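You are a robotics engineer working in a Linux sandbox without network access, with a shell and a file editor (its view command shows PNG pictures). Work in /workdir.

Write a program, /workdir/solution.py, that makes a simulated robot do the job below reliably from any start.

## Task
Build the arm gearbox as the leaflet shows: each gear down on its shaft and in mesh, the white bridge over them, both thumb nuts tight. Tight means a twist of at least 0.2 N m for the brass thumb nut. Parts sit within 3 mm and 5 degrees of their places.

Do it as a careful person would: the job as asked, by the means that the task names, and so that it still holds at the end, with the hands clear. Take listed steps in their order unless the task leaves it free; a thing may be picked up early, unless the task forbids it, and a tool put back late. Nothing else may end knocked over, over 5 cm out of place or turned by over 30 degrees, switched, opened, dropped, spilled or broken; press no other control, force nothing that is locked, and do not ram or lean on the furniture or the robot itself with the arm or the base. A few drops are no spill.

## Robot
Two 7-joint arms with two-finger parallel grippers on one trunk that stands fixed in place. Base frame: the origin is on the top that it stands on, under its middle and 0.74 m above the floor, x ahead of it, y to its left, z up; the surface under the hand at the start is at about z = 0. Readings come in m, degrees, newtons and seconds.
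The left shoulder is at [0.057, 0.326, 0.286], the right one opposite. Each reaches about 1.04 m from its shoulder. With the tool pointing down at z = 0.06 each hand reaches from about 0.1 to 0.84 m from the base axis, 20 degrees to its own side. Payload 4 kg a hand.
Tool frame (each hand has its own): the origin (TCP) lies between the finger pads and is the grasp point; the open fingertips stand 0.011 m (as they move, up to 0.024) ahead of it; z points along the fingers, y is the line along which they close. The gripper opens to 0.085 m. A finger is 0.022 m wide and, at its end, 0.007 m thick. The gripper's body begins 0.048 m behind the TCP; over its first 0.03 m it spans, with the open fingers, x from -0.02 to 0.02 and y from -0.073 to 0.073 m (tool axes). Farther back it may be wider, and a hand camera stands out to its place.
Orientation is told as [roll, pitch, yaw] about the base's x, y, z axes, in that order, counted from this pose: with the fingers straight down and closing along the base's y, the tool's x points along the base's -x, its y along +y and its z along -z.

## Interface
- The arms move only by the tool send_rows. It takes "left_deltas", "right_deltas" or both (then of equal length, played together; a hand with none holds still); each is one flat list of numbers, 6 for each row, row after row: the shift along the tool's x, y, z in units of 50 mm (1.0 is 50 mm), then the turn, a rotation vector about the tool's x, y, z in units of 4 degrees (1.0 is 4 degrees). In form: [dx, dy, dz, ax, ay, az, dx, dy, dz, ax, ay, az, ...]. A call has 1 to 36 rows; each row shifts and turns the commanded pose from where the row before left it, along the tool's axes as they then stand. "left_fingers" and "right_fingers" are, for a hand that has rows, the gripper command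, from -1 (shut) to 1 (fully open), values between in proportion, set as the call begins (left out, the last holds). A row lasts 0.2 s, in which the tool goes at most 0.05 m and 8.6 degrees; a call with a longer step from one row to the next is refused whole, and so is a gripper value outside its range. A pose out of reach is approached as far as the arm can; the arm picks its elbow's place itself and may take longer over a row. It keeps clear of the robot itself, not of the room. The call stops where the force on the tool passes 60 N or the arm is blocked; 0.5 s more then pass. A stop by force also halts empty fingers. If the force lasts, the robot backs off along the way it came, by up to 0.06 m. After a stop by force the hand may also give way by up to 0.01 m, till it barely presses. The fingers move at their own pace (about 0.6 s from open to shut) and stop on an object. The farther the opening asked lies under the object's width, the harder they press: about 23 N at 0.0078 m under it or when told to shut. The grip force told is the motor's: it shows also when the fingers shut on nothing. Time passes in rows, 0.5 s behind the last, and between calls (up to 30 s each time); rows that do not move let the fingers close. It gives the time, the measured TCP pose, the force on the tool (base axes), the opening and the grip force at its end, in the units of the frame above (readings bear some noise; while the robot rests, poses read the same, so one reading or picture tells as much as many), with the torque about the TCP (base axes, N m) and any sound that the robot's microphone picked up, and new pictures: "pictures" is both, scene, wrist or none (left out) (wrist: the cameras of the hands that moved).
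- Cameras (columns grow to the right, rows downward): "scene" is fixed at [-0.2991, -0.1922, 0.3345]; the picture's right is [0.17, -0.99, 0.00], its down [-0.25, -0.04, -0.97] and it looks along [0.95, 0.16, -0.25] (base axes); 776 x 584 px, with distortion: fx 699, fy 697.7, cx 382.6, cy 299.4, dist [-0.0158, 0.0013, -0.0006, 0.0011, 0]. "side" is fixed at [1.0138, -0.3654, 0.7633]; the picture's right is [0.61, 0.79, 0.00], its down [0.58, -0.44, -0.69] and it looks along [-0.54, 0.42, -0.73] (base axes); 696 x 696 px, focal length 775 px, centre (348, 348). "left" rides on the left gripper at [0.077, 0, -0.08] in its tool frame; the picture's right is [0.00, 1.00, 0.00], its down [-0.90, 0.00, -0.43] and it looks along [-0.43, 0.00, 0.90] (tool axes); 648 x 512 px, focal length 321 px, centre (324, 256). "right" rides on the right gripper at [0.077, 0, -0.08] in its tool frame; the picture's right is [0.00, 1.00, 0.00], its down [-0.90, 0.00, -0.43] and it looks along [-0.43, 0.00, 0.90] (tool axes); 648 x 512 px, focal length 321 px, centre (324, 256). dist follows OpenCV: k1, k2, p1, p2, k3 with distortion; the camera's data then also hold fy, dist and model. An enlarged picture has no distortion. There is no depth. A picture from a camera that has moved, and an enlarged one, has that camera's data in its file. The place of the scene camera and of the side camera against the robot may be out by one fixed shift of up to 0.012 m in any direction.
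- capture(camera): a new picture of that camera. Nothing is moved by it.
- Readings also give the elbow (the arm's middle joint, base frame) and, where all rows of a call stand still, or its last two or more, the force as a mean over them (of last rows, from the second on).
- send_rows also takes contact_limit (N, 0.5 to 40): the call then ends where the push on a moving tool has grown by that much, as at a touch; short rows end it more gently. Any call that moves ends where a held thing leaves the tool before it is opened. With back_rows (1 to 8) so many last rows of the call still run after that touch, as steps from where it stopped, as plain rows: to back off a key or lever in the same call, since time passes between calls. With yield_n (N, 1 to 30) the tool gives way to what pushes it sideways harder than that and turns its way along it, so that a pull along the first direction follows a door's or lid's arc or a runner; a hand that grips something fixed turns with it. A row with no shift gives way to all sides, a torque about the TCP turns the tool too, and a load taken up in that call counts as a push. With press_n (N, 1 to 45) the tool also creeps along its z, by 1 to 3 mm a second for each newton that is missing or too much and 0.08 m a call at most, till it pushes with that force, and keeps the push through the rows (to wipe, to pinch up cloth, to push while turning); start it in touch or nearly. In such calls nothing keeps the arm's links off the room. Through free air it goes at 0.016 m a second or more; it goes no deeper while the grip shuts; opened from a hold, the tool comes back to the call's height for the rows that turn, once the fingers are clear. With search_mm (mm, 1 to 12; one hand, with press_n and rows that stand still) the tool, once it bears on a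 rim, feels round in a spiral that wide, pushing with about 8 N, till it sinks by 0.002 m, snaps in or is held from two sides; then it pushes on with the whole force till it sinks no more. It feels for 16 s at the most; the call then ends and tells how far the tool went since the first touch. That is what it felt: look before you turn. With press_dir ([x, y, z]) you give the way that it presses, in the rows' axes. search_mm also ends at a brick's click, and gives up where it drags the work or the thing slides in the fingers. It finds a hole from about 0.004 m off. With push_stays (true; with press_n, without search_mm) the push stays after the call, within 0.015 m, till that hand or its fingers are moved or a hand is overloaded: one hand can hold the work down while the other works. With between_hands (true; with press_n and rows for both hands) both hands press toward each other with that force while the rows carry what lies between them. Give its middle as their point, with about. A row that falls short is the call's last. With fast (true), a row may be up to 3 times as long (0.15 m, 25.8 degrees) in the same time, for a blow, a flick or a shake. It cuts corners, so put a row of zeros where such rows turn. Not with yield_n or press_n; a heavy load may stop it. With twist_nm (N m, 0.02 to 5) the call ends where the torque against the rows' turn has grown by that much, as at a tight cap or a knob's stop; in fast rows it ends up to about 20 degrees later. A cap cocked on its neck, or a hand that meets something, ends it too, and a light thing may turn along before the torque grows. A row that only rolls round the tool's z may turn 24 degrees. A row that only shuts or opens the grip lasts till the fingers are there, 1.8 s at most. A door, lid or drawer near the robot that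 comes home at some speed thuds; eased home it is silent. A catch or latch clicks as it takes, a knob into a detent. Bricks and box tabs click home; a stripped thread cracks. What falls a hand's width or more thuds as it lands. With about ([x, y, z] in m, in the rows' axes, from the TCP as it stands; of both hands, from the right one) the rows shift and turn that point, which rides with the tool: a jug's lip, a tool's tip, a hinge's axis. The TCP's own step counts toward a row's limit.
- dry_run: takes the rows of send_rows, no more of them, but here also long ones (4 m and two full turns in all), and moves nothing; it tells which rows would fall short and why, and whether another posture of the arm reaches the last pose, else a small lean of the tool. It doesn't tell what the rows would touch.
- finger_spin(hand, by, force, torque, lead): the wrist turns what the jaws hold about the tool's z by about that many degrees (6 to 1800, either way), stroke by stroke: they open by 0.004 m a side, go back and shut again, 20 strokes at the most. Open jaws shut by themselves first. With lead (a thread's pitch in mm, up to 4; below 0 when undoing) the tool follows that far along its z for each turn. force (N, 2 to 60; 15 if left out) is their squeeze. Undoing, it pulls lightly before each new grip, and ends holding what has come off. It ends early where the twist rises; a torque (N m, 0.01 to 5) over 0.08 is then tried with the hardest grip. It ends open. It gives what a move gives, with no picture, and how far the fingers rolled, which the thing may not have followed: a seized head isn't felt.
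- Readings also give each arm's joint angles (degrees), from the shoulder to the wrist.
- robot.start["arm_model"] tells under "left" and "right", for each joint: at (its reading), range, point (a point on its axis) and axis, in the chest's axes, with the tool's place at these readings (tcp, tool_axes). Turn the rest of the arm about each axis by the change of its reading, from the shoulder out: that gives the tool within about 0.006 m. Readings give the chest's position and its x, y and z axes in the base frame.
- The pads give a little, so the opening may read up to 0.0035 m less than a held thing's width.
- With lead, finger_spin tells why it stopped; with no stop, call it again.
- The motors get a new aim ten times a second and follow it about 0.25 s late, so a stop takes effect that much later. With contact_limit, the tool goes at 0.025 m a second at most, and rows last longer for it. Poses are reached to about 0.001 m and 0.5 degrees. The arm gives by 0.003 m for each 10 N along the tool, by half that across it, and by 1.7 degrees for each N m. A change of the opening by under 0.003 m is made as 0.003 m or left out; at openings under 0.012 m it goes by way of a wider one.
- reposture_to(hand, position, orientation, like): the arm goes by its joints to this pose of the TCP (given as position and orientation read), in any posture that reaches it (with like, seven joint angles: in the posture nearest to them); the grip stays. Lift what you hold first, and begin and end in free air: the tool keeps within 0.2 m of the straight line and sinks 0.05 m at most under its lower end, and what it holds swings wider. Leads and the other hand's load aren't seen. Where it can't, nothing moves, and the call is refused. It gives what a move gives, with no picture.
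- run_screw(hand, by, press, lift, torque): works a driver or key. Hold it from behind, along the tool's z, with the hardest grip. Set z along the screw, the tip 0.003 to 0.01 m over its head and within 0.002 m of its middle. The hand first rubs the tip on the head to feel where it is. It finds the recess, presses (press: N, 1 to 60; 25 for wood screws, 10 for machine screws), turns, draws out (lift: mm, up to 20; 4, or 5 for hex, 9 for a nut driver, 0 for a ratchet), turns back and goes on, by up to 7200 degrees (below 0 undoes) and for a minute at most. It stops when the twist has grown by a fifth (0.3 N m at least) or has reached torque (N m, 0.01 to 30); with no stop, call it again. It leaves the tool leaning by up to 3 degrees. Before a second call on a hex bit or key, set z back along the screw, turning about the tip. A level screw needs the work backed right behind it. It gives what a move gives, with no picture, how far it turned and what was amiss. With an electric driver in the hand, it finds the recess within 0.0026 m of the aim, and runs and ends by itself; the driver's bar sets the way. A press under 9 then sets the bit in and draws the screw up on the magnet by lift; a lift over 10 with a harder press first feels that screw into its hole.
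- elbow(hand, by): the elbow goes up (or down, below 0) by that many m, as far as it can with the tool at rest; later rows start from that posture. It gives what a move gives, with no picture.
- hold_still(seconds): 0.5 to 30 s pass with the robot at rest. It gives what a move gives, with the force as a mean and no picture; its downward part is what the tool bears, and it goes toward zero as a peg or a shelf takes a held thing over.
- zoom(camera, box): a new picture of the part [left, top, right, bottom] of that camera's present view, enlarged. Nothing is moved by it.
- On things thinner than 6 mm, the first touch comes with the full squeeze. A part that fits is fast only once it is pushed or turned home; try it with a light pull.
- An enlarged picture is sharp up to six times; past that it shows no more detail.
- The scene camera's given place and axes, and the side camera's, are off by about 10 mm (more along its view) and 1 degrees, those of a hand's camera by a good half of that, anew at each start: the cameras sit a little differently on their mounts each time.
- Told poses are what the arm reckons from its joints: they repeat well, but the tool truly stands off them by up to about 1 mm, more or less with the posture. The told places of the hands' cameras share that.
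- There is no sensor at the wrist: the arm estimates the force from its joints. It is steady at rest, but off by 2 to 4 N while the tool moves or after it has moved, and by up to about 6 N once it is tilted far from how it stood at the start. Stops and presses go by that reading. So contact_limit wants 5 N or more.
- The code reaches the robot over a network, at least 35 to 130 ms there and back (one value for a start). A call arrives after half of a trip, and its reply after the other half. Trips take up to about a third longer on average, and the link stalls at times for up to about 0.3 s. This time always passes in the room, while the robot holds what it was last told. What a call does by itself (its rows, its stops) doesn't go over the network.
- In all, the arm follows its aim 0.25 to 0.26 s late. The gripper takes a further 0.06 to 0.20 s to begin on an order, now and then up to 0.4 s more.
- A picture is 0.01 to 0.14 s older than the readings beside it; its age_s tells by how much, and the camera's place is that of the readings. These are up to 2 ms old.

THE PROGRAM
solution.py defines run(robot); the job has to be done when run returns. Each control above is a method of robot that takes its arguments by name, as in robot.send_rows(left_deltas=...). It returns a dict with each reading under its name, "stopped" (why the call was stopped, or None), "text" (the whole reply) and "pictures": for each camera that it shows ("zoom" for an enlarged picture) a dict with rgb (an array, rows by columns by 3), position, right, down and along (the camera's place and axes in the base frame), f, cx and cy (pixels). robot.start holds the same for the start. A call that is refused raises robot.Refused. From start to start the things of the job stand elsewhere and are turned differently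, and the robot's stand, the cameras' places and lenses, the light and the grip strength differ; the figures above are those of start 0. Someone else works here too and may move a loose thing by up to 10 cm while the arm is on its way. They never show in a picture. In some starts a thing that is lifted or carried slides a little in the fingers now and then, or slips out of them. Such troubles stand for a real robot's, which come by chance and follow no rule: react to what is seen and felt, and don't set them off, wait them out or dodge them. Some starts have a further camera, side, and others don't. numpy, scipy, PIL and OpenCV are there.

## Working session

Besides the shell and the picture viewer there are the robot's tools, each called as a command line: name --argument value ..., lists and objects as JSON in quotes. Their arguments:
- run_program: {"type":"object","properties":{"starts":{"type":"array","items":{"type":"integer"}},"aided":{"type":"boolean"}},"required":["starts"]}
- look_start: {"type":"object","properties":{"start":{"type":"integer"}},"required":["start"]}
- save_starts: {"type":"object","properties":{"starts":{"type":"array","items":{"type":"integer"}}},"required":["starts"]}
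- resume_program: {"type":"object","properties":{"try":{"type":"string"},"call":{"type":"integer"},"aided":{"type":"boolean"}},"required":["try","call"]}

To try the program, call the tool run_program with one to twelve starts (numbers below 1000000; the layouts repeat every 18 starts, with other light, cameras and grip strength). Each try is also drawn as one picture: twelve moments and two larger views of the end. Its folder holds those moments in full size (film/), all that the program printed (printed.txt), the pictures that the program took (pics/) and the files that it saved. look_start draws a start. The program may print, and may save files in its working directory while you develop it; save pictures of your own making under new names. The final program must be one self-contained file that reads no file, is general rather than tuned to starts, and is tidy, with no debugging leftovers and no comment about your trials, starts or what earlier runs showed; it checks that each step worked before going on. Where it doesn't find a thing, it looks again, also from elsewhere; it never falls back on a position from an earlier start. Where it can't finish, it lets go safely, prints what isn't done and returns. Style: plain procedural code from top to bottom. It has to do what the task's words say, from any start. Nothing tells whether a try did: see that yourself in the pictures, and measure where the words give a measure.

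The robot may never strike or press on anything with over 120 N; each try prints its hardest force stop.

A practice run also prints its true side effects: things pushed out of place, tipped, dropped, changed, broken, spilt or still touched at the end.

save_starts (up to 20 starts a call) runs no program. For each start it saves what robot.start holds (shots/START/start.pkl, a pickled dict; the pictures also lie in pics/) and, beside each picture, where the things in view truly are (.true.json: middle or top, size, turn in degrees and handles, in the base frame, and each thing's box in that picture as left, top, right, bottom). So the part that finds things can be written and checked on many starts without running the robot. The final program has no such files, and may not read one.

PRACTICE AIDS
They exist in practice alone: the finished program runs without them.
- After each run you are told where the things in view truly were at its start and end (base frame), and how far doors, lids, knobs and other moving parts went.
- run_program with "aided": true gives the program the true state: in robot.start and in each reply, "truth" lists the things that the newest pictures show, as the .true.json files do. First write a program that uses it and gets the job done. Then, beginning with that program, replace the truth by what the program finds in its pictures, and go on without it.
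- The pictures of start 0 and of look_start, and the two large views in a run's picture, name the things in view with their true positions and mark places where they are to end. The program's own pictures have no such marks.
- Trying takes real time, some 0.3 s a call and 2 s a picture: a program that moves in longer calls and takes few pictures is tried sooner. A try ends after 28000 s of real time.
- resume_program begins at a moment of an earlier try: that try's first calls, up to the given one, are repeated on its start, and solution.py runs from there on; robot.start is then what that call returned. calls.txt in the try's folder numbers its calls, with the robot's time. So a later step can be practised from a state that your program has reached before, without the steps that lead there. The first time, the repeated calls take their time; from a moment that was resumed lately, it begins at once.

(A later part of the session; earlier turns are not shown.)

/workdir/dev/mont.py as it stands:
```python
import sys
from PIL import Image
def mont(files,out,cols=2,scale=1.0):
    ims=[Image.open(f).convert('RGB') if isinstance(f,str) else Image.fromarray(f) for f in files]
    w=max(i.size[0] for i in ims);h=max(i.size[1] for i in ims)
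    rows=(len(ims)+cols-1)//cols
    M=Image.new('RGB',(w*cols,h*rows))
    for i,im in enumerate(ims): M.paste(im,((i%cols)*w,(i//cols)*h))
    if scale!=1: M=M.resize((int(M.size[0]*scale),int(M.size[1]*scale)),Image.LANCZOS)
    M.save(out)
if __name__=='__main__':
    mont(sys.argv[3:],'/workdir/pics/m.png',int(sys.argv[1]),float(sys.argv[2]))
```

```bash
cd /workdir && cat > dev/lib0.py <<'E'
import numpy as np, pickle, time
from scipy.spatial.transform import Rotation as Rot
DOWN = np.diag([-1.0, 1.0, -1.0])
S = {}
LOG = []
def rot(axis, deg):
    a = np.asarray(axis, float)
    return Rot.from_rotvec(a / np.linalg.norm(a) * np.radians(deg)).as_matrix()
def down(yaw, pitch=0):
    return rot([0, 0, 1], yaw) @ rot([0,1,0],pitch) @ DOWN
def call(name, **kw):
    r = getattr(S['robot'], name)(**kw)
    if 'clock' in r: S['now'] = r
    if 'truth' in r: S['truth']=r['truth']
    return r
def pose(h):
    n = S['now']
    return np.array(n[h + '_position']), Rot.from_euler('xyz', n[h + '_orientation'], degrees=True).as_matrix() @ DOWN
def rows_between(p0, R0, p1, R1, step=0.04, turn=8.0):
    rv = Rot.from_matrix(R0.T @ R1).as_rotvec()
    n = int(max(1, np.ceil(np.linalg.norm(p1 - p0) / step), np.ceil(np.degrees(np.linalg.norm(rv)) / turn)))
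    rows = []
    for i in range(n):
        R = R0 @ Rot.from_rotvec(rv * i / n).as_matrix()
        rows.append(np.r_[R.T @ (p1 - p0) / n / 0.05, np.degrees(rv) / n / 4])
    return rows
def send(h, rows, gap=None, **kw):
    if gap is not None: kw[h + '_fingers'] = float(np.clip(gap / 0.0425 - 1, -1, 1))
    for i in range(0, len(rows), 36):
        r = call('send_rows', **{h + '_deltas': [float(x) for x in np.ravel(rows[i:i + 36])]}, **kw)
        if r['stopped']:
            print('STOP', r['stopped']); break
    return r
def move(h, p, R=None, step=0.04, **kw):
    p0, R0 = pose(h)
    return send(h, rows_between(p0, R0, np.array(p, float), R0 if R is None else R, step), **kw)
def still(h,n=1,**kw):
    return send(h,[np.zeros(6)]*n,**kw)
def project(c, P):
    d = np.asarray(P) - c['position']
    z = d @ c['along']
    return np.stack([c['cx'] + c['f'] * (d @ c['right']) / z, c['cy'] + c['f'] * (d @ c['down']) / z], -1)
def handcam(h):
    p, R = pose(h)
    return dict(position=p + R @ [0.077, 0, -0.08], right=R @ [0, 1, 0], down=R @ [-0.9032, 0, -0.4292], along=R @ [-0.4292, 0, 0.9032], f=321.2, cx=324, cy=256)
def snap(camn, P=None, size=0.05, tag=''):
    if P is None:
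        pic = call('capture', camera=camn)['pictures'][camn]
    else:
        c = handcam(camn) if camn in ('left', 'right') else S['robot'].start['pictures'][camn]
        H, W = S['robot'].start['pictures'][camn]['rgb'].shape[:2]
        u, v = project(c, P)
        hh = min(max(c['f'] * size / ((np.asarray(P) - c['position']) @ c['along']), H / 12), H/2)
        hw = hh * W / H
        u = np.clip(u, hw, W - hw); v = np.clip(v, hh, H - hh)
        pic = call('zoom', camera=camn, box=[int(u - hw), int(v - hh), int(u + hw), int(v + hh)])['pictures']['zoom']
    LOG.append(dict(tag=tag, cam=camn, pic=pic, now={k: v for k, v in S['now'].items() if k != 'pictures'}))
    return pic
def state(h, tag=''):
    n = S['now']
    std=('clock','left','right','chest')
    extra=[l for l in n['text'].split('\n') if not l.startswith(std)]
    print(tag, n['clock'], n[h + '_position'], n[h + '_orientation'], 'F', n[h + '_force'], 'T', n[h + '_wrist_torque'], 'gap', n[h + '_finger_gap'], n[h + '_grip_force'], extra)
def truth(name):
    return [t for t in S['truth'] if t['name'].startswith(name)]
def begin(robot):
    S['robot'] = robot; S['now'] = robot.start; S['truth']=robot.start.get('truth')
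def save():
    pickle.dump(LOG, open('log.pkl', 'wb'))
E
cat dev/lib0.py > solution.py; cat >> solution.py <<'E'
def run(robot):
    begin(robot)
    t0=time.time()
    move('left',[0.35,0.42,0.35],down(0)); state('left')
    F=np.array([0.32,0.02,0.10])
    snap('right',tag='open')
    for yaw,d in [(0,[0,0,0.22]),(0,[0.08,0,0.2]),(-45,[0,0,0.2]),(-90,[0,0,0.22]),(-90,[0.05,0,0.17]),(-135,[0,0,0.2]),(-180,[0,0,0.2]),(-180,[-0.06,0,0.16])]:
        move('right',np.r_[F[:2],0]+d,down(yaw)); state('right',str((yaw,d)))
        print(S['now']['right_joint angles'], S['now'].get("right joints allow a turn about the tool's z of"))
        snap('right',tag='frame_full')
        snap('right',F+[0,0.05,0],0.06,tag='frame')
        snap('right',F+[0,-0.05,0],0.06,tag='frame')
    B=np.array([0.42,-0.205,0.029])
    move('right',[0.42,-0.205,0.2],down(-180))
    for yaw,d in [(-180,[0,0,0.13]),(-135,[0,0,0.13]),(-90,[0,0,0.16]),(-45,[0,0,0.13]),(0,[0,0,0.13]),(0,[0.06,0,0.08])]:
        move('right',np.r_[B[:2],0]+d,down(yaw)); state('right',str((yaw,d)))
        snap('right',B,0.11,tag='bridge')
    for n in ['motor','blue','yellow','output','brass']:
        for t in robot.start['truth']:
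            if t['name'].startswith(n):
                snap('scene',t['centre'],0.03,tag=n)
                snap('side',t['centre'],0.03,tag=n)
    snap('scene',F,0.07,tag='frame')
    snap('scene',B,0.07,tag='bridge')
    print(time.time()-t0)
    save()
E
```

```text
(no output)
```

run_program --starts '[12]' --aided true

```text
start 12: the program ran to its end; ended at 31 s after 61 calls; force stops 0; side effects: none; picture: runs/003_start12/film.png
truly, at the start (base frame, m): motor pinion middle [0.173, -0.133, 0.01], turned -63.0 degrees; blue double gear middle [0.205, 0.056, 0.019], turned -115.0 degrees; yellow double gear middle [0.438, 0.0, 0.019], turned -4.0 degrees; output gear middle [0.34, 0.248, 0.019], turned 139.0 degrees; shaft bridge middle [0.42, -0.205, 0.025], turned -90.0 degrees; brass thumb nut middle [0.431, 0.12, 0.017], turned 46.0 degrees; brass thumb nut middle [0.481, 0.274, 0.017], turned 33.0 degrees; gearbox frame middle [0.32, 0.02, 0.065], turned -90.0 degrees; gearbox leaflet middle [0.652, 0.069, 0.133], turned -86.0 degrees; gearbox board middle [0.35, 0.02, 0.01], turned -90.0 degrees
truly, at the end (base frame, m): motor pinion middle [0.173, -0.133, 0.01], turned -63.0 degrees; blue double gear middle [0.205, 0.056, 0.019], turned -115.0 degrees; yellow double gear middle [0.438, 0.0, 0.019], turned -4.0 degrees; output gear middle [0.34, 0.248, 0.019], turned 139.0 degrees; shaft bridge middle [0.42, -0.205, 0.025], turned -90.0 degrees; brass thumb nut middle [0.431, 0.12, 0.017], turned 46.0 degrees; brass thumb nut middle [0.481, 0.274, 0.017], turned 33.0 degrees; gearbox board middle [0.35, 0.02, 0.01], turned -90.0 degrees; gearbox frame middle [0.32, 0.02, 0.065], turned -90.0 degrees; gearbox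 leaflet middle [0.652, 0.069, 0.133], turned -86.0 degrees
 3.5 [0.3499, 0.4201, 0.3498] [-0.2, -0.2, 0.0] F [0.3, -3.1, 0.3] T [0.5, -0.02, -0.11] gap 0.0853 0.0 []
(0, [0, 0, 0.22]) 5.7 [0.3194, 0.0201, 0.2196] [-0.1, 0.0, 0.0] F [-0.3, 1.2, 4.0] T [-0.07, -0.07, -0.14] gap 0.0853 0.1 []
[23.3, 29.1, -45.2, 94.5, 22.2, 65.9, 105.8] [360.0, -110.0]
(0, [0.08, 0, 0.2]) 7.0 [0.4005, 0.0203, 0.2001] [0.0, 0.2, 0.0] F [0.0, 2.5, 0.7] T [-0.25, -0.04, -0.09] gap 0.0853 0.1 []
[20.3, 36.6, -42.6, 85.9, 25.7, 67.7, 112.9] [360.0, -90.0]
(-45, [0, 0, 0.2]) 8.9 [0.3196, 0.0195, 0.2008] [0.2, -0.2, -45.3] F [1.3, 2.1, 0.2] T [-0.16, 0.32, -0.09] gap 0.0853 0.1 []
[30.7, 27.0, -32.9, 97.1, 16.7, 60.6, 65.7] [320.0, -160.0]
(-90, [0, 0, 0.22]) 10.8 [0.3201, 0.02, 0.2199] [0.1, 0.1, -89.7] F [1.7, 3.5, 1.8] T [-0.53, 0.4, -0.23] gap 0.0853 0.1 []
[37.3, 23.9, -22.7, 95.2, 10.2, 62.9, 27.5] [270.0, -200.0]
(-90, [0.05, 0, 0.17]) 11.9 [0.3707, 0.0202, 0.1691] [-0.4, -0.1, -89.9] F [2.2, 0.1, 2.1] T [-0.05, 0.37, -0.04] gap 0.0853 0.0 []
[34.5, 31.5, -20.8, 93.3, 12.3, 57.9, 31.0] [270.0, -190.0]
(-135, [0, 0, 0.2]) 14.1 [0.319, 0.0205, 0.2001] [-0.1, 0.5, -135.1] F [-0.1, 2.9, 2.4] T [-0.24, 0.09, -0.02] gap 0.0853 0.0 []
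[45.5, 23.6, -11.0, 98.0, 5.2, 58.3, -13.5] [230.0, -250.0]
(-180, [0, 0, 0.2]) 16.0 [0.3202, 0.0189, 0.1995] [0.1, 0.0, 179.8] F [0.5, 2.3, 1.9] T [-0.18, 0.0, -0.02] gap 0.0853 0.1 []
[52.7, 23.4, -0.7, 97.8, 0.4, 58.9, -53.7] [180.0, -290.0]
(-180, [-0.06, 0, 0.16]) 17.1 [0.2601, 0.0205, 0.161] [0.2, 0.1, 180.0] F [0.9, 1.6, 1.3] T [-0.13, 0.21, -0.08] gap 0.0853 0.0 []
[58.9, 23.0, -1.8, 107.2, 1.2, 49.9, -61.3] [160.0, -300.0]
(-180, [0, 0, 0.13]) 20.9 [0.4199, -0.205, 0.1301] [0.0, -0.2, -179.8] F [2.0, 3.8, 1.6] T [-0.5, 0.35, -0.09] gap 0.0853 0.0 []
(-135, [0, 0, 0.13]) 22.7 [0.4202, -0.2049, 0.1301] [0.2, -0.1, -134.9] F [-0.1, 0.9, 0.2] T [-0.11, 0.03, -0.11] gap 0.0853 0.0 []
(-90, [0, 0, 0.16]) 24.6 [0.42, -0.2049, 0.1597] [0.3, 0.2, -90.1] F [-0.1, 3.0, 1.1] T [-0.42, -0.03, -0.17] gap 0.0853 0.0 []
(-45, [0, 0, 0.13]) 27.1 [0.4205, -0.2055, 0.1312] [-0.1, 0.1, -45.2] F [0.6, 1.3, 1.2] T [-0.07, 0.23, -0.19] gap 0.0853 0.0 []
(0, [0, 0, 0.13]) 28.9 [0.4203, -0.2051, 0.1295] [0.0, -0.1, 0.3] F [-0.4, 1.8, 1.8] T [-0.23, -0.03, -0.07] gap 0.0853 0.0 []
(0, [0.06, 0, 0.08]) 30.0 [0.4799, -0.2051, 0.0796] [0.0, 0.3, -0.3] F [-0.3, 3.5, 2.2] T [-0.49, 0.06, -0.16] gap 0.0853 0.0 []
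49.45635724067688
```

```bash
cd /workdir; ls runs; cat runs/*start12/printed.txt
```

```text
002_start11
003_start12
 3.5 [0.3499, 0.4201, 0.3498] [-0.2, -0.2, 0.0] F [0.3, -3.1, 0.3] T [0.5, -0.02, -0.11] gap 0.0853 0.0 []
(0, [0, 0, 0.22]) 5.7 [0.3194, 0.0201, 0.2196] [-0.1, 0.0, 0.0] F [-0.3, 1.2, 4.0] T [-0.07, -0.07, -0.14] gap 0.0853 0.1 []
[23.3, 29.1, -45.2, 94.5, 22.2, 65.9, 105.8] [360.0, -110.0]
(0, [0.08, 0, 0.2]) 7.0 [0.4005, 0.0203, 0.2001] [0.0, 0.2, 0.0] F [0.0, 2.5, 0.7] T [-0.25, -0.04, -0.09] gap 0.0853 0.1 []
[20.3, 36.6, -42.6, 85.9, 25.7, 67.7, 112.9] [360.0, -90.0]
(-45, [0, 0, 0.2]) 8.9 [0.3196, 0.0195, 0.2008] [0.2, -0.2, -45.3] F [1.3, 2.1, 0.2] T [-0.16, 0.32, -0.09] gap 0.0853 0.1 []
[30.7, 27.0, -32.9, 97.1, 16.7, 60.6, 65.7] [320.0, -160.0]
(-90, [0, 0, 0.22]) 10.8 [0.3201, 0.02, 0.2199] [0.1, 0.1, -89.7] F [1.7, 3.5, 1.8] T [-0.53, 0.4, -0.23] gap 0.0853 0.1 []
[37.3, 23.9, -22.7, 95.2, 10.2, 62.9, 27.5] [270.0, -200.0]
(-90, [0.05, 0, 0.17]) 11.9 [0.3707, 0.0202, 0.1691] [-0.4, -0.1, -89.9] F [2.2, 0.1, 2.1] T [-0.05, 0.37, -0.04] gap 0.0853 0.0 []
[34.5, 31.5, -20.8, 93.3, 12.3, 57.9, 31.0] [270.0, -190.0]
(-135, [0, 0, 0.2]) 14.1 [0.319, 0.0205, 0.2001] [-0.1, 0.5, -135.1] F [-0.1, 2.9, 2.4] T [-0.24, 0.09, -0.02] gap 0.0853 0.0 []
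[45.5, 23.6, -11.0, 98.0, 5.2, 58.3, -13.5] [230.0, -250.0]
(-180, [0, 0, 0.2]) 16.0 [0.3202, 0.0189, 0.1995] [0.1, 0.0, 179.8] F [0.5, 2.3, 1.9] T [-0.18, 0.0, -0.02] gap 0.0853 0.1 []
[52.7, 23.4, -0.7, 97.8, 0.4, 58.9, -53.7] [180.0, -290.0]
(-180, [-0.06, 0, 0.16]) 17.1 [0.2601, 0.0205, 0.161] [0.2, 0.1, 180.0] F [0.9, 1.6, 1.3] T [-0.13, 0.21, -0.08] gap 0.0853 0.0 []
[58.9, 23.0, -1.8, 107.2, 1.2, 49.9, -61.3] [160.0, -300.0]
(-180, [0, 0, 0.13]) 20.9 [0.4199, -0.205, 0.1301] [0.0, -0.2, -179.8] F [2.0, 3.8, 1.6] T [-0.5, 0.35, -0.09] gap 0.0853 0.0 []
(-135, [0, 0, 0.13]) 22.7 [0.4202, -0.2049, 0.1301] [0.2, -0.1, -134.9] F [-0.1, 0.9, 0.2] T [-0.11, 0.03, -0.11] gap 0.0853 0.0 []
(-90, [0, 0, 0.16]) 24.6 [0.42, -0.2049, 0.1597] [0.3, 0.2, -90.1] F [-0.1, 3.0, 1.1] T [-0.42, -0.03, -0.17] gap 0.0853 0.0 []
(-45, [0, 0, 0.13]) 27.1 [0.4205, -0.2055, 0.1312] [-0.1, 0.1, -45.2] F [0.6, 1.3, 1.2] T [-0.07, 0.23, -0.19] gap 0.0853 0.0 []
(0, [0, 0, 0.13]) 28.9 [0.4203, -0.2051, 0.1295] [0.0, -0.1, 0.3] F [-0.4, 1.8, 1.8] T [-0.23, -0.03, -0.07] gap 0.0853 0.0 []
(0, [0.06, 0, 0.08]) 30.0 [0.4799, -0.2051, 0.0796] [0.0, 0.3, -0.3] F [-0.3, 3.5, 2.2] T [-0.49, 0.06, -0.16] gap 0.0853 0.0 []
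49.45635724067688
```

```bash
cd /workdir && python3 - <<'E'
import pickle,sys,numpy as np
sys.path.insert(0,'dev')
from mont import mont
from lib0 import *
L=pickle.load(open('runs/003_start12/log.pkl','rb'))
np.set_printoptions(precision=4,suppress=True)
for i,l in enumerate(L):
    if l['cam']=='right' and l['tag']!='frame':
        S['now']=l['now'];p,R=pose('right');c=l['pic']
        print(i,l['tag'],R.T@(c['position']-p),R.T@c['right'],R.T@c['along'])
print([(i,l['tag'],l['cam']) for i,l in enumerate(L) if l['cam']!='right'])
mont([L[i]['pic']['rgb'] for i in (1,5,6,13,14,25,30,43,44)],'pics/m.png',3,0.8)
mont([L[i]['pic']['rgb'] for i in range(31,43)],'pics/m2.png',4,0.5)
E
```

```text
0 open [ 0.0805  0.0016 -0.0775] [ 0.0006  1.     -0.0027] [-0.4305  0.0027  0.9026]
1 frame_full [ 0.0805  0.0016 -0.0778] [ 0.0007  1.     -0.0022] [-0.4306  0.0023  0.9025]
4 frame_full [ 0.0805  0.0015 -0.0774] [ 0.001   1.     -0.0019] [-0.4314  0.0021  0.9022]
7 frame_full [ 0.0815  0.0012 -0.0777] [ 0.0021  1.     -0.0028] [-0.4291  0.0034  0.9032]
10 frame_full [ 0.0822  0.0003 -0.0776] [ 0.0026  1.     -0.0011] [-0.4291  0.002   0.9033]
13 frame_full [ 0.082   0.0002 -0.0776] [ 0.0009  1.     -0.0019] [-0.4277  0.0021  0.9039]
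16 frame_full [ 0.0816 -0.0011 -0.0779] [0.0007 1.     0.0003] [-0.4279 -0.      0.9039]
19 frame_full [ 0.0809 -0.0018 -0.0777] [0.0023 1.     0.0025] [-0.4294 -0.0014  0.9032]
22 frame_full [ 0.0807 -0.0011 -0.0774] [0.0012 1.     0.0029] [-0.4294 -0.0022  0.9032]
25 bridge [ 0.0806 -0.0011 -0.0777] [0.0013 1.     0.0013] [-0.4296 -0.0006  0.903 ]
26 bridge [ 0.0818 -0.001  -0.0775] [0.0002 1.     0.0001] [-0.4282 -0.0001  0.9038]
27 bridge [ 0.0826  0.0001 -0.0778] [ 0.0015  1.     -0.0005] [-0.4291  0.0011  0.9033]
28 bridge [ 0.0818  0.0012 -0.0778] [ 0.0012  1.     -0.0024] [-0.4302  0.0027  0.9027]
29 bridge [ 0.0805  0.0014 -0.0774] [ 0.0009  1.     -0.0024] [-0.4314  0.0026  0.9022]
30 bridge [ 0.0806  0.0016 -0.0779] [ 0.0005  1.     -0.0024] [-0.432   0.0024  0.9019]
[(31, 'motor', 'scene'), (32, 'motor', 'side'), (33, 'blue', 'scene'), (34, 'blue', 'side'), (35, 'yellow', 'scene'), (36, 'yellow', 'side'), (37, 'output', 'scene'), (38, 'output', 'side'), (39, 'brass', 'scene'), (40, 'brass', 'side'), (41, 'brass', 'scene'), (42, 'brass', 'side'), (43, 'frame', 'scene'), (44, 'bridge', 'scene')]
```

View /workdir/pics/m.png

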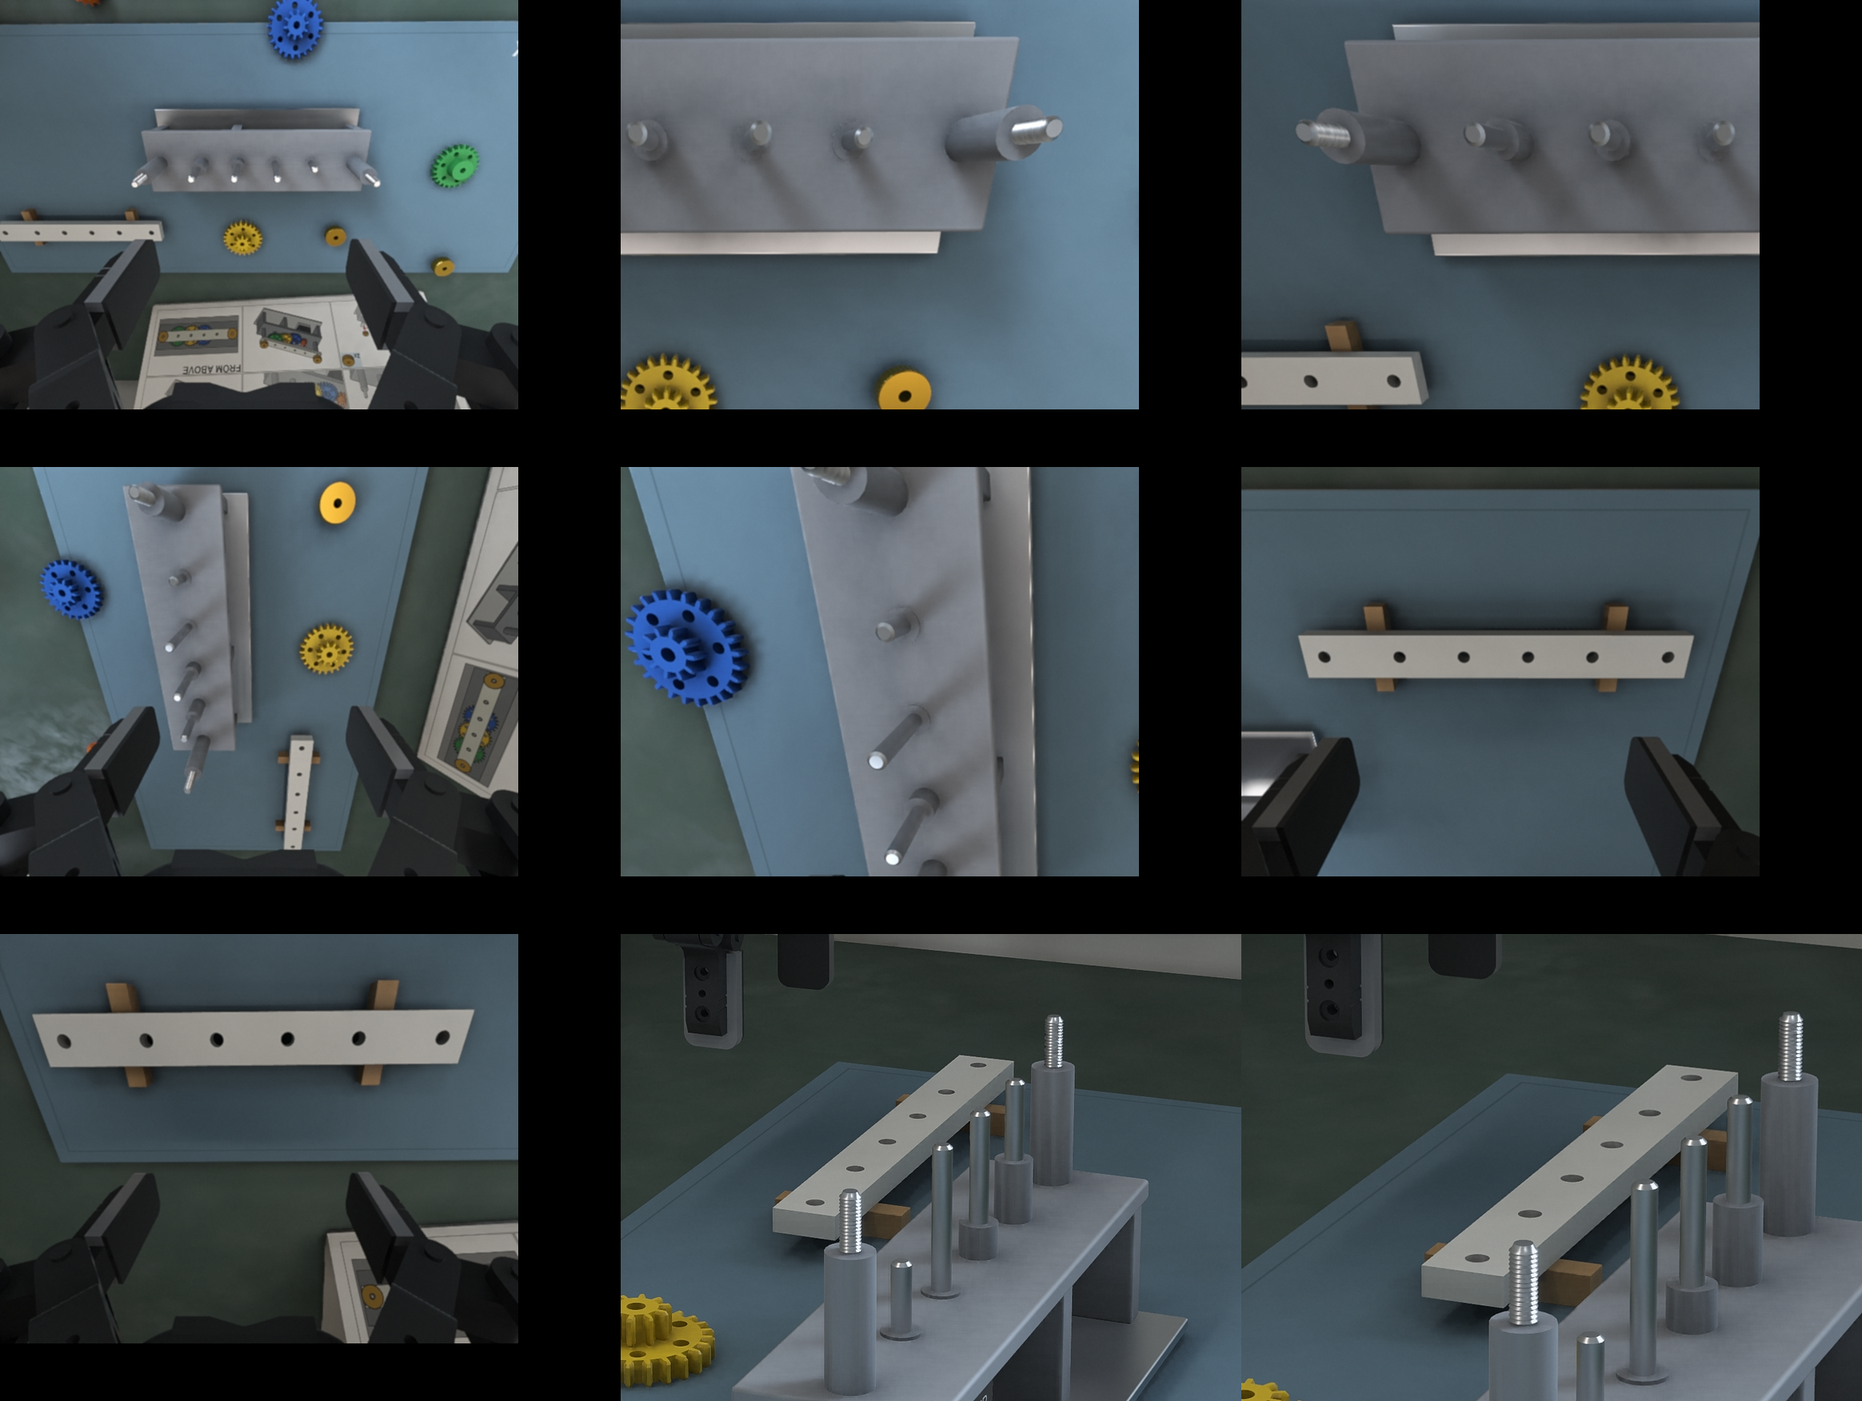

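View /workdir/pics/m2.png

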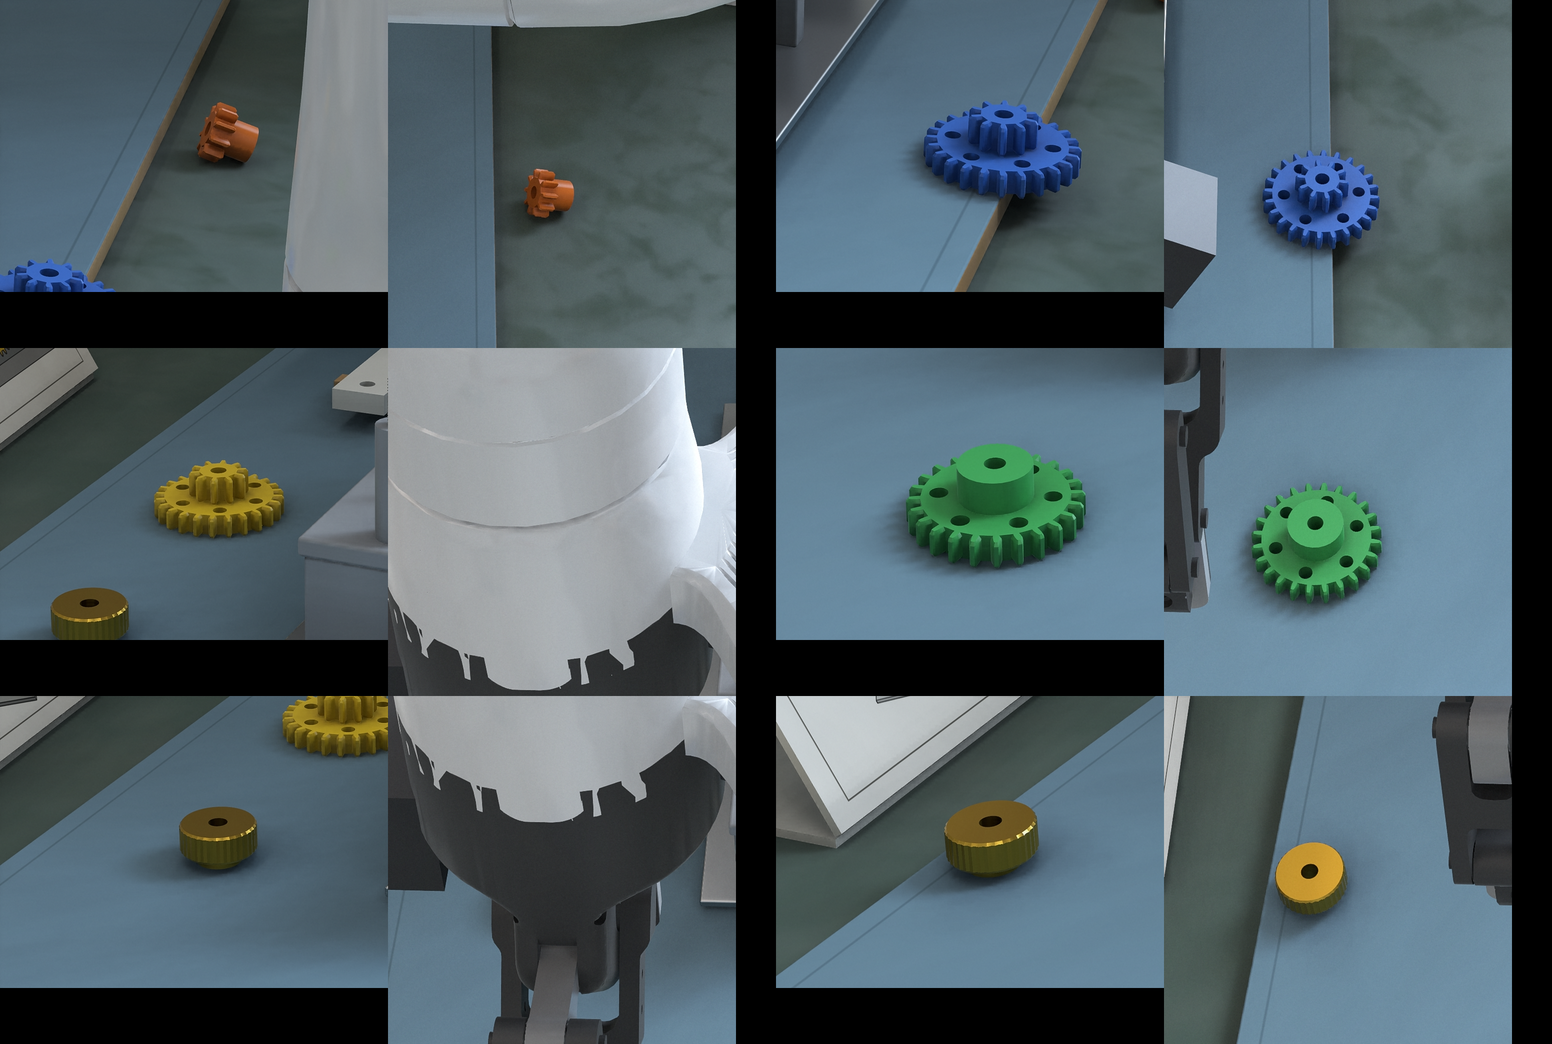

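```bash
cd /workdir && cat dev/lib0.py > solution.py; cat >> solution.py <<'E'
def run(robot):
    begin(robot)
    t0=time.time()
    move('left',[0.35,0.42,0.35],down(0))
    B=np.array([0.42,-0.205,0.029])
    for yaw,pit,d in [(0,0,[0.06,0,0.08]),(0,0,[0,0,0.13]),(0,20,[0.03,0,0.10]),(0,-20,[0.03,0,0.10]),(0,0,[0.05,0,0.25]),(-45,0,[0.03,-0.03,0.13]),(-90,0,[0,-0.04,0.13]),(-135,0,[-0.03,-0.03,0.13]),(-180,0,[-0.05,0,0.1]),(60,0,[0.02,0.04,0.15])]:
        move('right',np.r_[B[:2],0]+d,down(yaw,pit)); state('right',str((yaw,d)))
        call('hold_still',seconds=1); state('right','   ')
        snap('right',B,0.1,tag='bridge')
    move('right',[0.42,-0.205,0.22],down(0))
    F=np.array([0.32,0.02,0.09])
    for yaw,pit,d in [(0,-30,[-0.06,0,0.16]),(0,-45,[-0.06,0,0.12]),(0,0,[-0.05,0,0.16]),(0,0,[0.15,0,0.17]),(-90,0,[0.07,0,0.17]),(-180,-20,[0.05,0,0.17])]:
        move('right',np.r_[F[:2],0]+d,down(yaw,pit))
        call('hold_still',seconds=1)
        snap('right',F+[0,0.05,0],0.05,tag='frame')
        snap('right',F+[0,-0.05,0],0.05,tag='frame')
    move('right',[0.4,0.0,0.2],down(-90))
    for P in ([0.438,0,0.019],[0.431,0.12,0.017]):
        P=np.array(P)
        move('right',P+[0,0,0.18],down(-90))
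        for d in ([0,-0.08,0.05],[0,0,0.04],[0,0.05,0.02]):
            move('right',P+d,down(-90)); call('hold_still',seconds=1)
            snap('right',P,0.03,tag='part')
        move('right',P+[0,0.05,0.2],down(-90))
    for g in (0.085,0.05,0.025,0.012,0):
        still('right',5,gap=g); state('right')
        snap('right',tag='fingers')
        snap('scene',pose('right')[0],0.06,tag='fingers')
        snap('side',pose('right')[0],0.06,tag='fingers')
    save()
E
```

```text
(no output)
```

run_program --starts '[12]' --aided true

```text
start 12: the program ran to its end; ended at 87 s after 99 calls; force stops 0; side effects: none; picture: runs/004_start12/film.png
truly, at the start (base frame, m): motor pinion middle [0.173, -0.133, 0.01], turned -63.0 degrees; blue double gear middle [0.205, 0.056, 0.019], turned -115.0 degrees; yellow double gear middle [0.438, 0.0, 0.019], turned -4.0 degrees; output gear middle [0.34, 0.248, 0.019], turned 139.0 degrees; shaft bridge middle [0.42, -0.205, 0.025], turned -90.0 degrees; brass thumb nut middle [0.431, 0.12, 0.017], turned 46.0 degrees; brass thumb nut middle [0.481, 0.274, 0.017], turned 33.0 degrees; gearbox frame middle [0.32, 0.02, 0.065], turned -90.0 degrees; gearbox leaflet middle [0.652, 0.069, 0.133], turned -86.0 degrees; gearbox board middle [0.35, 0.02, 0.01], turned -90.0 degrees
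truly, at the end (base frame, m): motor pinion middle [0.173, -0.133, 0.01], turned -63.0 degrees; blue double gear middle [0.205, 0.056, 0.019], turned -115.0 degrees; yellow double gear middle [0.438, 0.0, 0.019], turned -4.0 degrees; output gear middle [0.34, 0.248, 0.019], turned 139.0 degrees; shaft bridge middle [0.42, -0.205, 0.025], turned -90.0 degrees; brass thumb nut middle [0.431, 0.12, 0.017], turned 46.0 degrees; brass thumb nut middle [0.481, 0.274, 0.017], turned 33.0 degrees; gearbox frame middle [0.32, 0.02, 0.065], turned -90.0 degrees; gearbox board middle [0.35, 0.02, 0.01], turned -90.0 degrees; gearbox leaflet middle [0.652, 0.069, 0.133], turned -86.0 degrees
53 0.1 []
(0, [0.03, 0, 0.1]) 10.9 [0.4492, -0.2047, 0.1004] [0.2, 20.0, 0.0] F [2.3, 2.3, 3.7] T [-0.32, 0.17, -0.12] gap 0.0853 0.1 []
    12.5 [0.4498, -0.2048, 0.1001] [0.1, 19.9, -0.1] F [1.5, 2.3, 3.5] T [-0.29, 0.08, -0.1] gap 0.0853 0.0 []
(0, [0.03, 0, 0.1]) 14.4 [0.4499, -0.2052, 0.1005] [-0.1, -19.6, 0.0] F [0.3, 2.3, 0.1] T [-0.29, 0.07, -0.21] gap 0.0853 0.0 []
    15.9 [0.4505, -0.205, 0.1002] [-0.2, -19.6, 0.0] F [0.3, 3.2, 0.3] T [-0.42, 0.09, -0.24] gap 0.0853 0.1 []
(0, [0.05, 0, 0.25]) 17.7 [0.4689, -0.2048, 0.2502] [0.3, -0.3, 0.2] F [-0.4, 1.0, 0.9] T [-0.09, -0.03, -0.23] gap 0.0853 0.0 []
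    19.2 [0.4689, -0.2049, 0.2498] [0.2, -0.1, 0.2] F [-0.4, 1.1, 0.6] T [-0.13, -0.02, -0.23] gap 0.0853 0.1 []
(-45, [0.03, -0.03, 0.13]) 21.0 [0.4504, -0.2355, 0.1294] [-0.1, -0.2, -45.1] F [2.1, 1.4, 1.0] T [-0.12, 0.38, -0.13] gap 0.0853 0.1 []
    22.6 [0.4504, -0.2358, 0.1302] [0.1, -0.4, -45.1] F [1.5, 1.9, 2.4] T [-0.21, 0.31, -0.09] gap 0.0853 0.0 []
(-90, [0, -0.04, 0.13]) 24.4 [0.4201, -0.2444, 0.1302] [-0.1, 0.1, -89.6] F [-0.5, 2.8, 1.0] T [-0.35, -0.07, -0.14] gap 0.0853 0.0 []
    26.0 [0.4198, -0.2445, 0.1297] [0.0, 0.1, -89.7] F [-1.0, 2.8, 0.9] T [-0.34, -0.16, -0.13] gap 0.0853 0.1 []
(-135, [-0.03, -0.03, 0.13]) 27.8 [0.3907, -0.2352, 0.1301] [-0.2, 0.2, -135.2] F [0.1, 2.5, 0.2] T [-0.35, -0.05, -0.02] gap 0.0853 0.1 []
    29.3 [0.3908, -0.2353, 0.1301] [-0.2, 0.2, -135.0] F [0.0, 2.5, 0.3] T [-0.33, -0.05, -0.01] gap 0.0853 0.1 []
(-180, [-0.05, 0, 0.1]) 31.1 [0.3694, -0.2053, 0.1001] [0.3, -0.3, 179.9] F [1.0, 1.1, 0.8] T [-0.12, 0.11, -0.05] gap 0.0853 0.1 []
    32.6 [0.3694, -0.2052, 0.1001] [0.3, -0.3, 179.9] F [1.2, 1.2, 0.6] T [-0.12, 0.12, -0.06] gap 0.0853 0.0 []
(60, [0.02, 0.04, 0.15]) 36.2 [0.4403, -0.1648, 0.15] [-0.2, 0.0, 59.7] F [1.0, 1.9, 1.3] T [-0.31, 0.22, -0.07] gap 0.0853 0.1 []
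    37.8 [0.4404, -0.1647, 0.1502] [-0.2, 0.0, 59.8] F [0.9, 2.1, 1.3] T [-0.32, 0.2, -0.07] gap 0.0853 0.0 []
 78.4 [0.4597, 0.0144, 0.1698] [0.3, 0.2, -7.0] F [0.3, 1.6, 0.7] T [-0.19, 0.19, -0.11] gap 0.0853 0.0 []
 80.5 [0.4586, 0.014, 0.1698] [0.3, 0.2, -7.0] F [-0.3, 0.9, 0.4] T [-0.11, 0.07, -0.1] gap 0.05 0.1 []
 83.0 [0.4586, 0.014, 0.1698] [0.3, 0.2, -7.0] F [-0.3, 0.8, 0.4] T [-0.1, 0.07, -0.1] gap 0.0252 0.1 []
 84.9 [0.4586, 0.014, 0.1698] [0.3, 0.2, -7.0] F [-0.3, 0.9, 0.5] T [-0.11, 0.07, -0.1] gap 0.0122 0.0 []
 87.0 [0.4586, 0.014, 0.1698] [0.3, 0.2, -7.0] F [-0.3, 0.9, 0.5] T [-0.11, 0.08, -0.1] gap 0.0 25.7 []
```

```bash
cd /workdir && grep STOP runs/004_start12/printed.txt | cut -c1-400| head -5; python3 - <<'E'
import pickle,sys,numpy as np
sys.path.insert(0,'dev')
from mont import mont
from lib0 import *
L=pickle.load(open('runs/004_start12/log.pkl','rb'))
np.set_printoptions(precision=4,suppress=True,linewidth=200)
for i,l in enumerate(L[:25]):
    if l['cam']=='right' and not (l['tag']=='frame' and i%2):
        S['now']=l['now'];p,R=pose('right');c=l['pic']
        print(i,l['tag'],p,l['now']['right_orientation'],R.T@(c['position']-p),R.T@c['along'],l['now']['right_joint angles'])
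mont([L[i]['pic']['rgb'] for i in (10,11,12,13,29,30)],'pics/m.png',3,0.7)
E
tail -42 runs/004_start12/calls.txt | head -20
```

```text
0 bridge [ 0.4793 -0.2051  0.0804] [0.0, 0.0, 0.0] [ 0.0803  0.0018 -0.0775] [-0.4307  0.0027  0.9025] [-6.4, 39.9, -34.5, 105.2, 31.1, 44.7, 135.3]
1 bridge [ 0.4203 -0.2049  0.1297] [0.0, 0.0, 0.0] [ 0.0806  0.0015 -0.0776] [-0.4307  0.0022  0.9025] [-9.8, 29.8, -39.9, 112.8, 26.0, 46.6, 135.2]
2 bridge [ 0.4498 -0.2048  0.1001] [0.1, 19.9, -0.1] [ 0.0802  0.0014 -0.0779] [-0.4309  0.0023  0.9024] [-8.5, 48.2, -39.0, 89.9, 21.0, 70.3, 144.6]
3 bridge [ 0.4505 -0.205   0.1002] [-0.2, -19.6, 0.0] [ 0.0806  0.0013 -0.0777] [-0.432   0.0029  0.9019] [17.4, 24.1, -7.9, 128.8, 51.1, 14.5, 107.5]
4 bridge [ 0.4689 -0.2049  0.2498] [0.2, -0.1, 0.2] [ 0.0805  0.0012 -0.0773] [-0.4315  0.0027  0.9021] [-9.6, 23.6, -37.5, 93.1, 15.1, 68.3, 149.0]
5 bridge [ 0.4504 -0.2358  0.1302] [0.1, -0.4, -45.1] [ 0.0816  0.0011 -0.0775] [-0.4298  0.0022  0.9029] [-1.6, 27.4, -21.0, 109.8, 14.0, 45.0, 107.8]
6 bridge [ 0.4198 -0.2445  0.1297] [0.0, 0.1, -89.7] [ 0.0821  0.0003 -0.0777] [-0.4284  0.0004  0.9037] [5.2, 23.1, -10.3, 115.6, 5.9, 41.8, 71.1]
7 bridge [ 0.3908 -0.2353  0.1301] [-0.2, 0.2, -135.0] [ 0.0819 -0.0009 -0.0777] [-0.429  -0.0007  0.9033] [15.8, 19.9, 0.4, 120.4, -0.6, 39.7, 30.0]
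8 bridge [ 0.3694 -0.2052  0.1001] [0.3, -0.3, 179.9] [ 0.0807 -0.0015 -0.0777] [-0.4291 -0.0017  0.9033] [30.6, 23.0, 11.2, 124.3, -7.5, 33.7, -14.1]
9 bridge [ 0.4404 -0.1647  0.1502] [-0.2, 0.0, 59.8] [ 0.0795  0.0005 -0.0777] [-0.4325  0.0012  0.9017] [55.8, 30.2, 46.5, 107.5, -26.7, 53.7, -117.0]
10 frame [ 0.3188 -0.0642  0.1828] [0.3, -18.9, 0.1] [ 0.0807  0.0011 -0.0775] [-0.4313  0.0021  0.9022] [97.6, 89.3, 138.8, 124.5, -69.5, 112.5, -147.5]
12 frame [ 0.3188 -0.0642  0.1828] [0.3, -18.9, 0.1] [ 0.0807  0.0011 -0.0775] [-0.4313  0.0021  0.9022] [97.6, 89.3, 138.8, 124.5, -69.5, 112.5, -147.5]
14 frame [ 0.2997 -0.0317  0.1734] [0.0, -11.6, 0.1] [ 0.0806  0.0017 -0.0777] [-0.432   0.0033  0.9019] [98.3, 88.9, 134.6, 118.1, -70.4, 117.3, -154.1]
16 frame [0.4693 0.0201 0.1695] [0.0, 0.0, -0.1] [ 0.0801  0.0012 -0.0774] [-0.4311  0.0028  0.9023] [76.9, 71.0, 100.1, 80.5, -72.5, 102.5, -172.8]
18 frame [0.4632 0.0202 0.17  ] [-0.1, 0.0, -5.0] [ 0.0804  0.0014 -0.0777] [-0.4315  0.0027  0.9022] [74.6, 81.7, 116.6, 81.3, -85.0, 117.3, -175.1]
20 frame [0.4626 0.0187 0.17  ] [-0.1, 0.0, -5.5] [ 0.0804  0.0015 -0.0775] [-0.4313  0.0022  0.9022] [74.6, 81.7, 116.6, 81.6, -84.9, 117.3, -175.3]
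22 part [0.4608 0.0168 0.17  ] [-0.1, -0.1, -6.0] [ 0.0805  0.0013 -0.0776] [-0.4301  0.0027  0.9027] [74.8, 81.7, 116.7, 82.3, -84.5, 117.3, -175.2]
23 part [0.4608 0.0168 0.17  ] [-0.1, 0.0, -6.0] [ 0.0806  0.0013 -0.0775] [-0.4316  0.0027  0.902 ] [74.8, 81.7, 116.7, 82.3, -84.5, 117.3, -175.2]
24 part [0.4608 0.0168 0.17  ] [-0.1, -0.1, -6.0] [ 0.0805  0.0013 -0.0776] [-0.4302  0.0026  0.9027] [74.8, 81.7, 116.7, 82.3, -84.5, 117.3, -175.2]
58 60.7 s send_rows
59 61.4 s send_rows
60 62.9 s hold_still
61 63.0 s zoom
62 63.7 s send_rows
63 65.3 s hold_still
64 65.3 s zoom
65 66.1 s send_rows
66 67.6 s hold_still
67 67.7 s zoom
68 68.4 s send_rows
69 69.1 s send_rows
70 69.9 s send_rows
71 71.4 s hold_still
72 71.5 s zoom
73 72.2 s send_rows
74 73.8 s hold_still
75 73.8 s zoom
76 74.5 s send_rows
77 76.1 s hold_still
```

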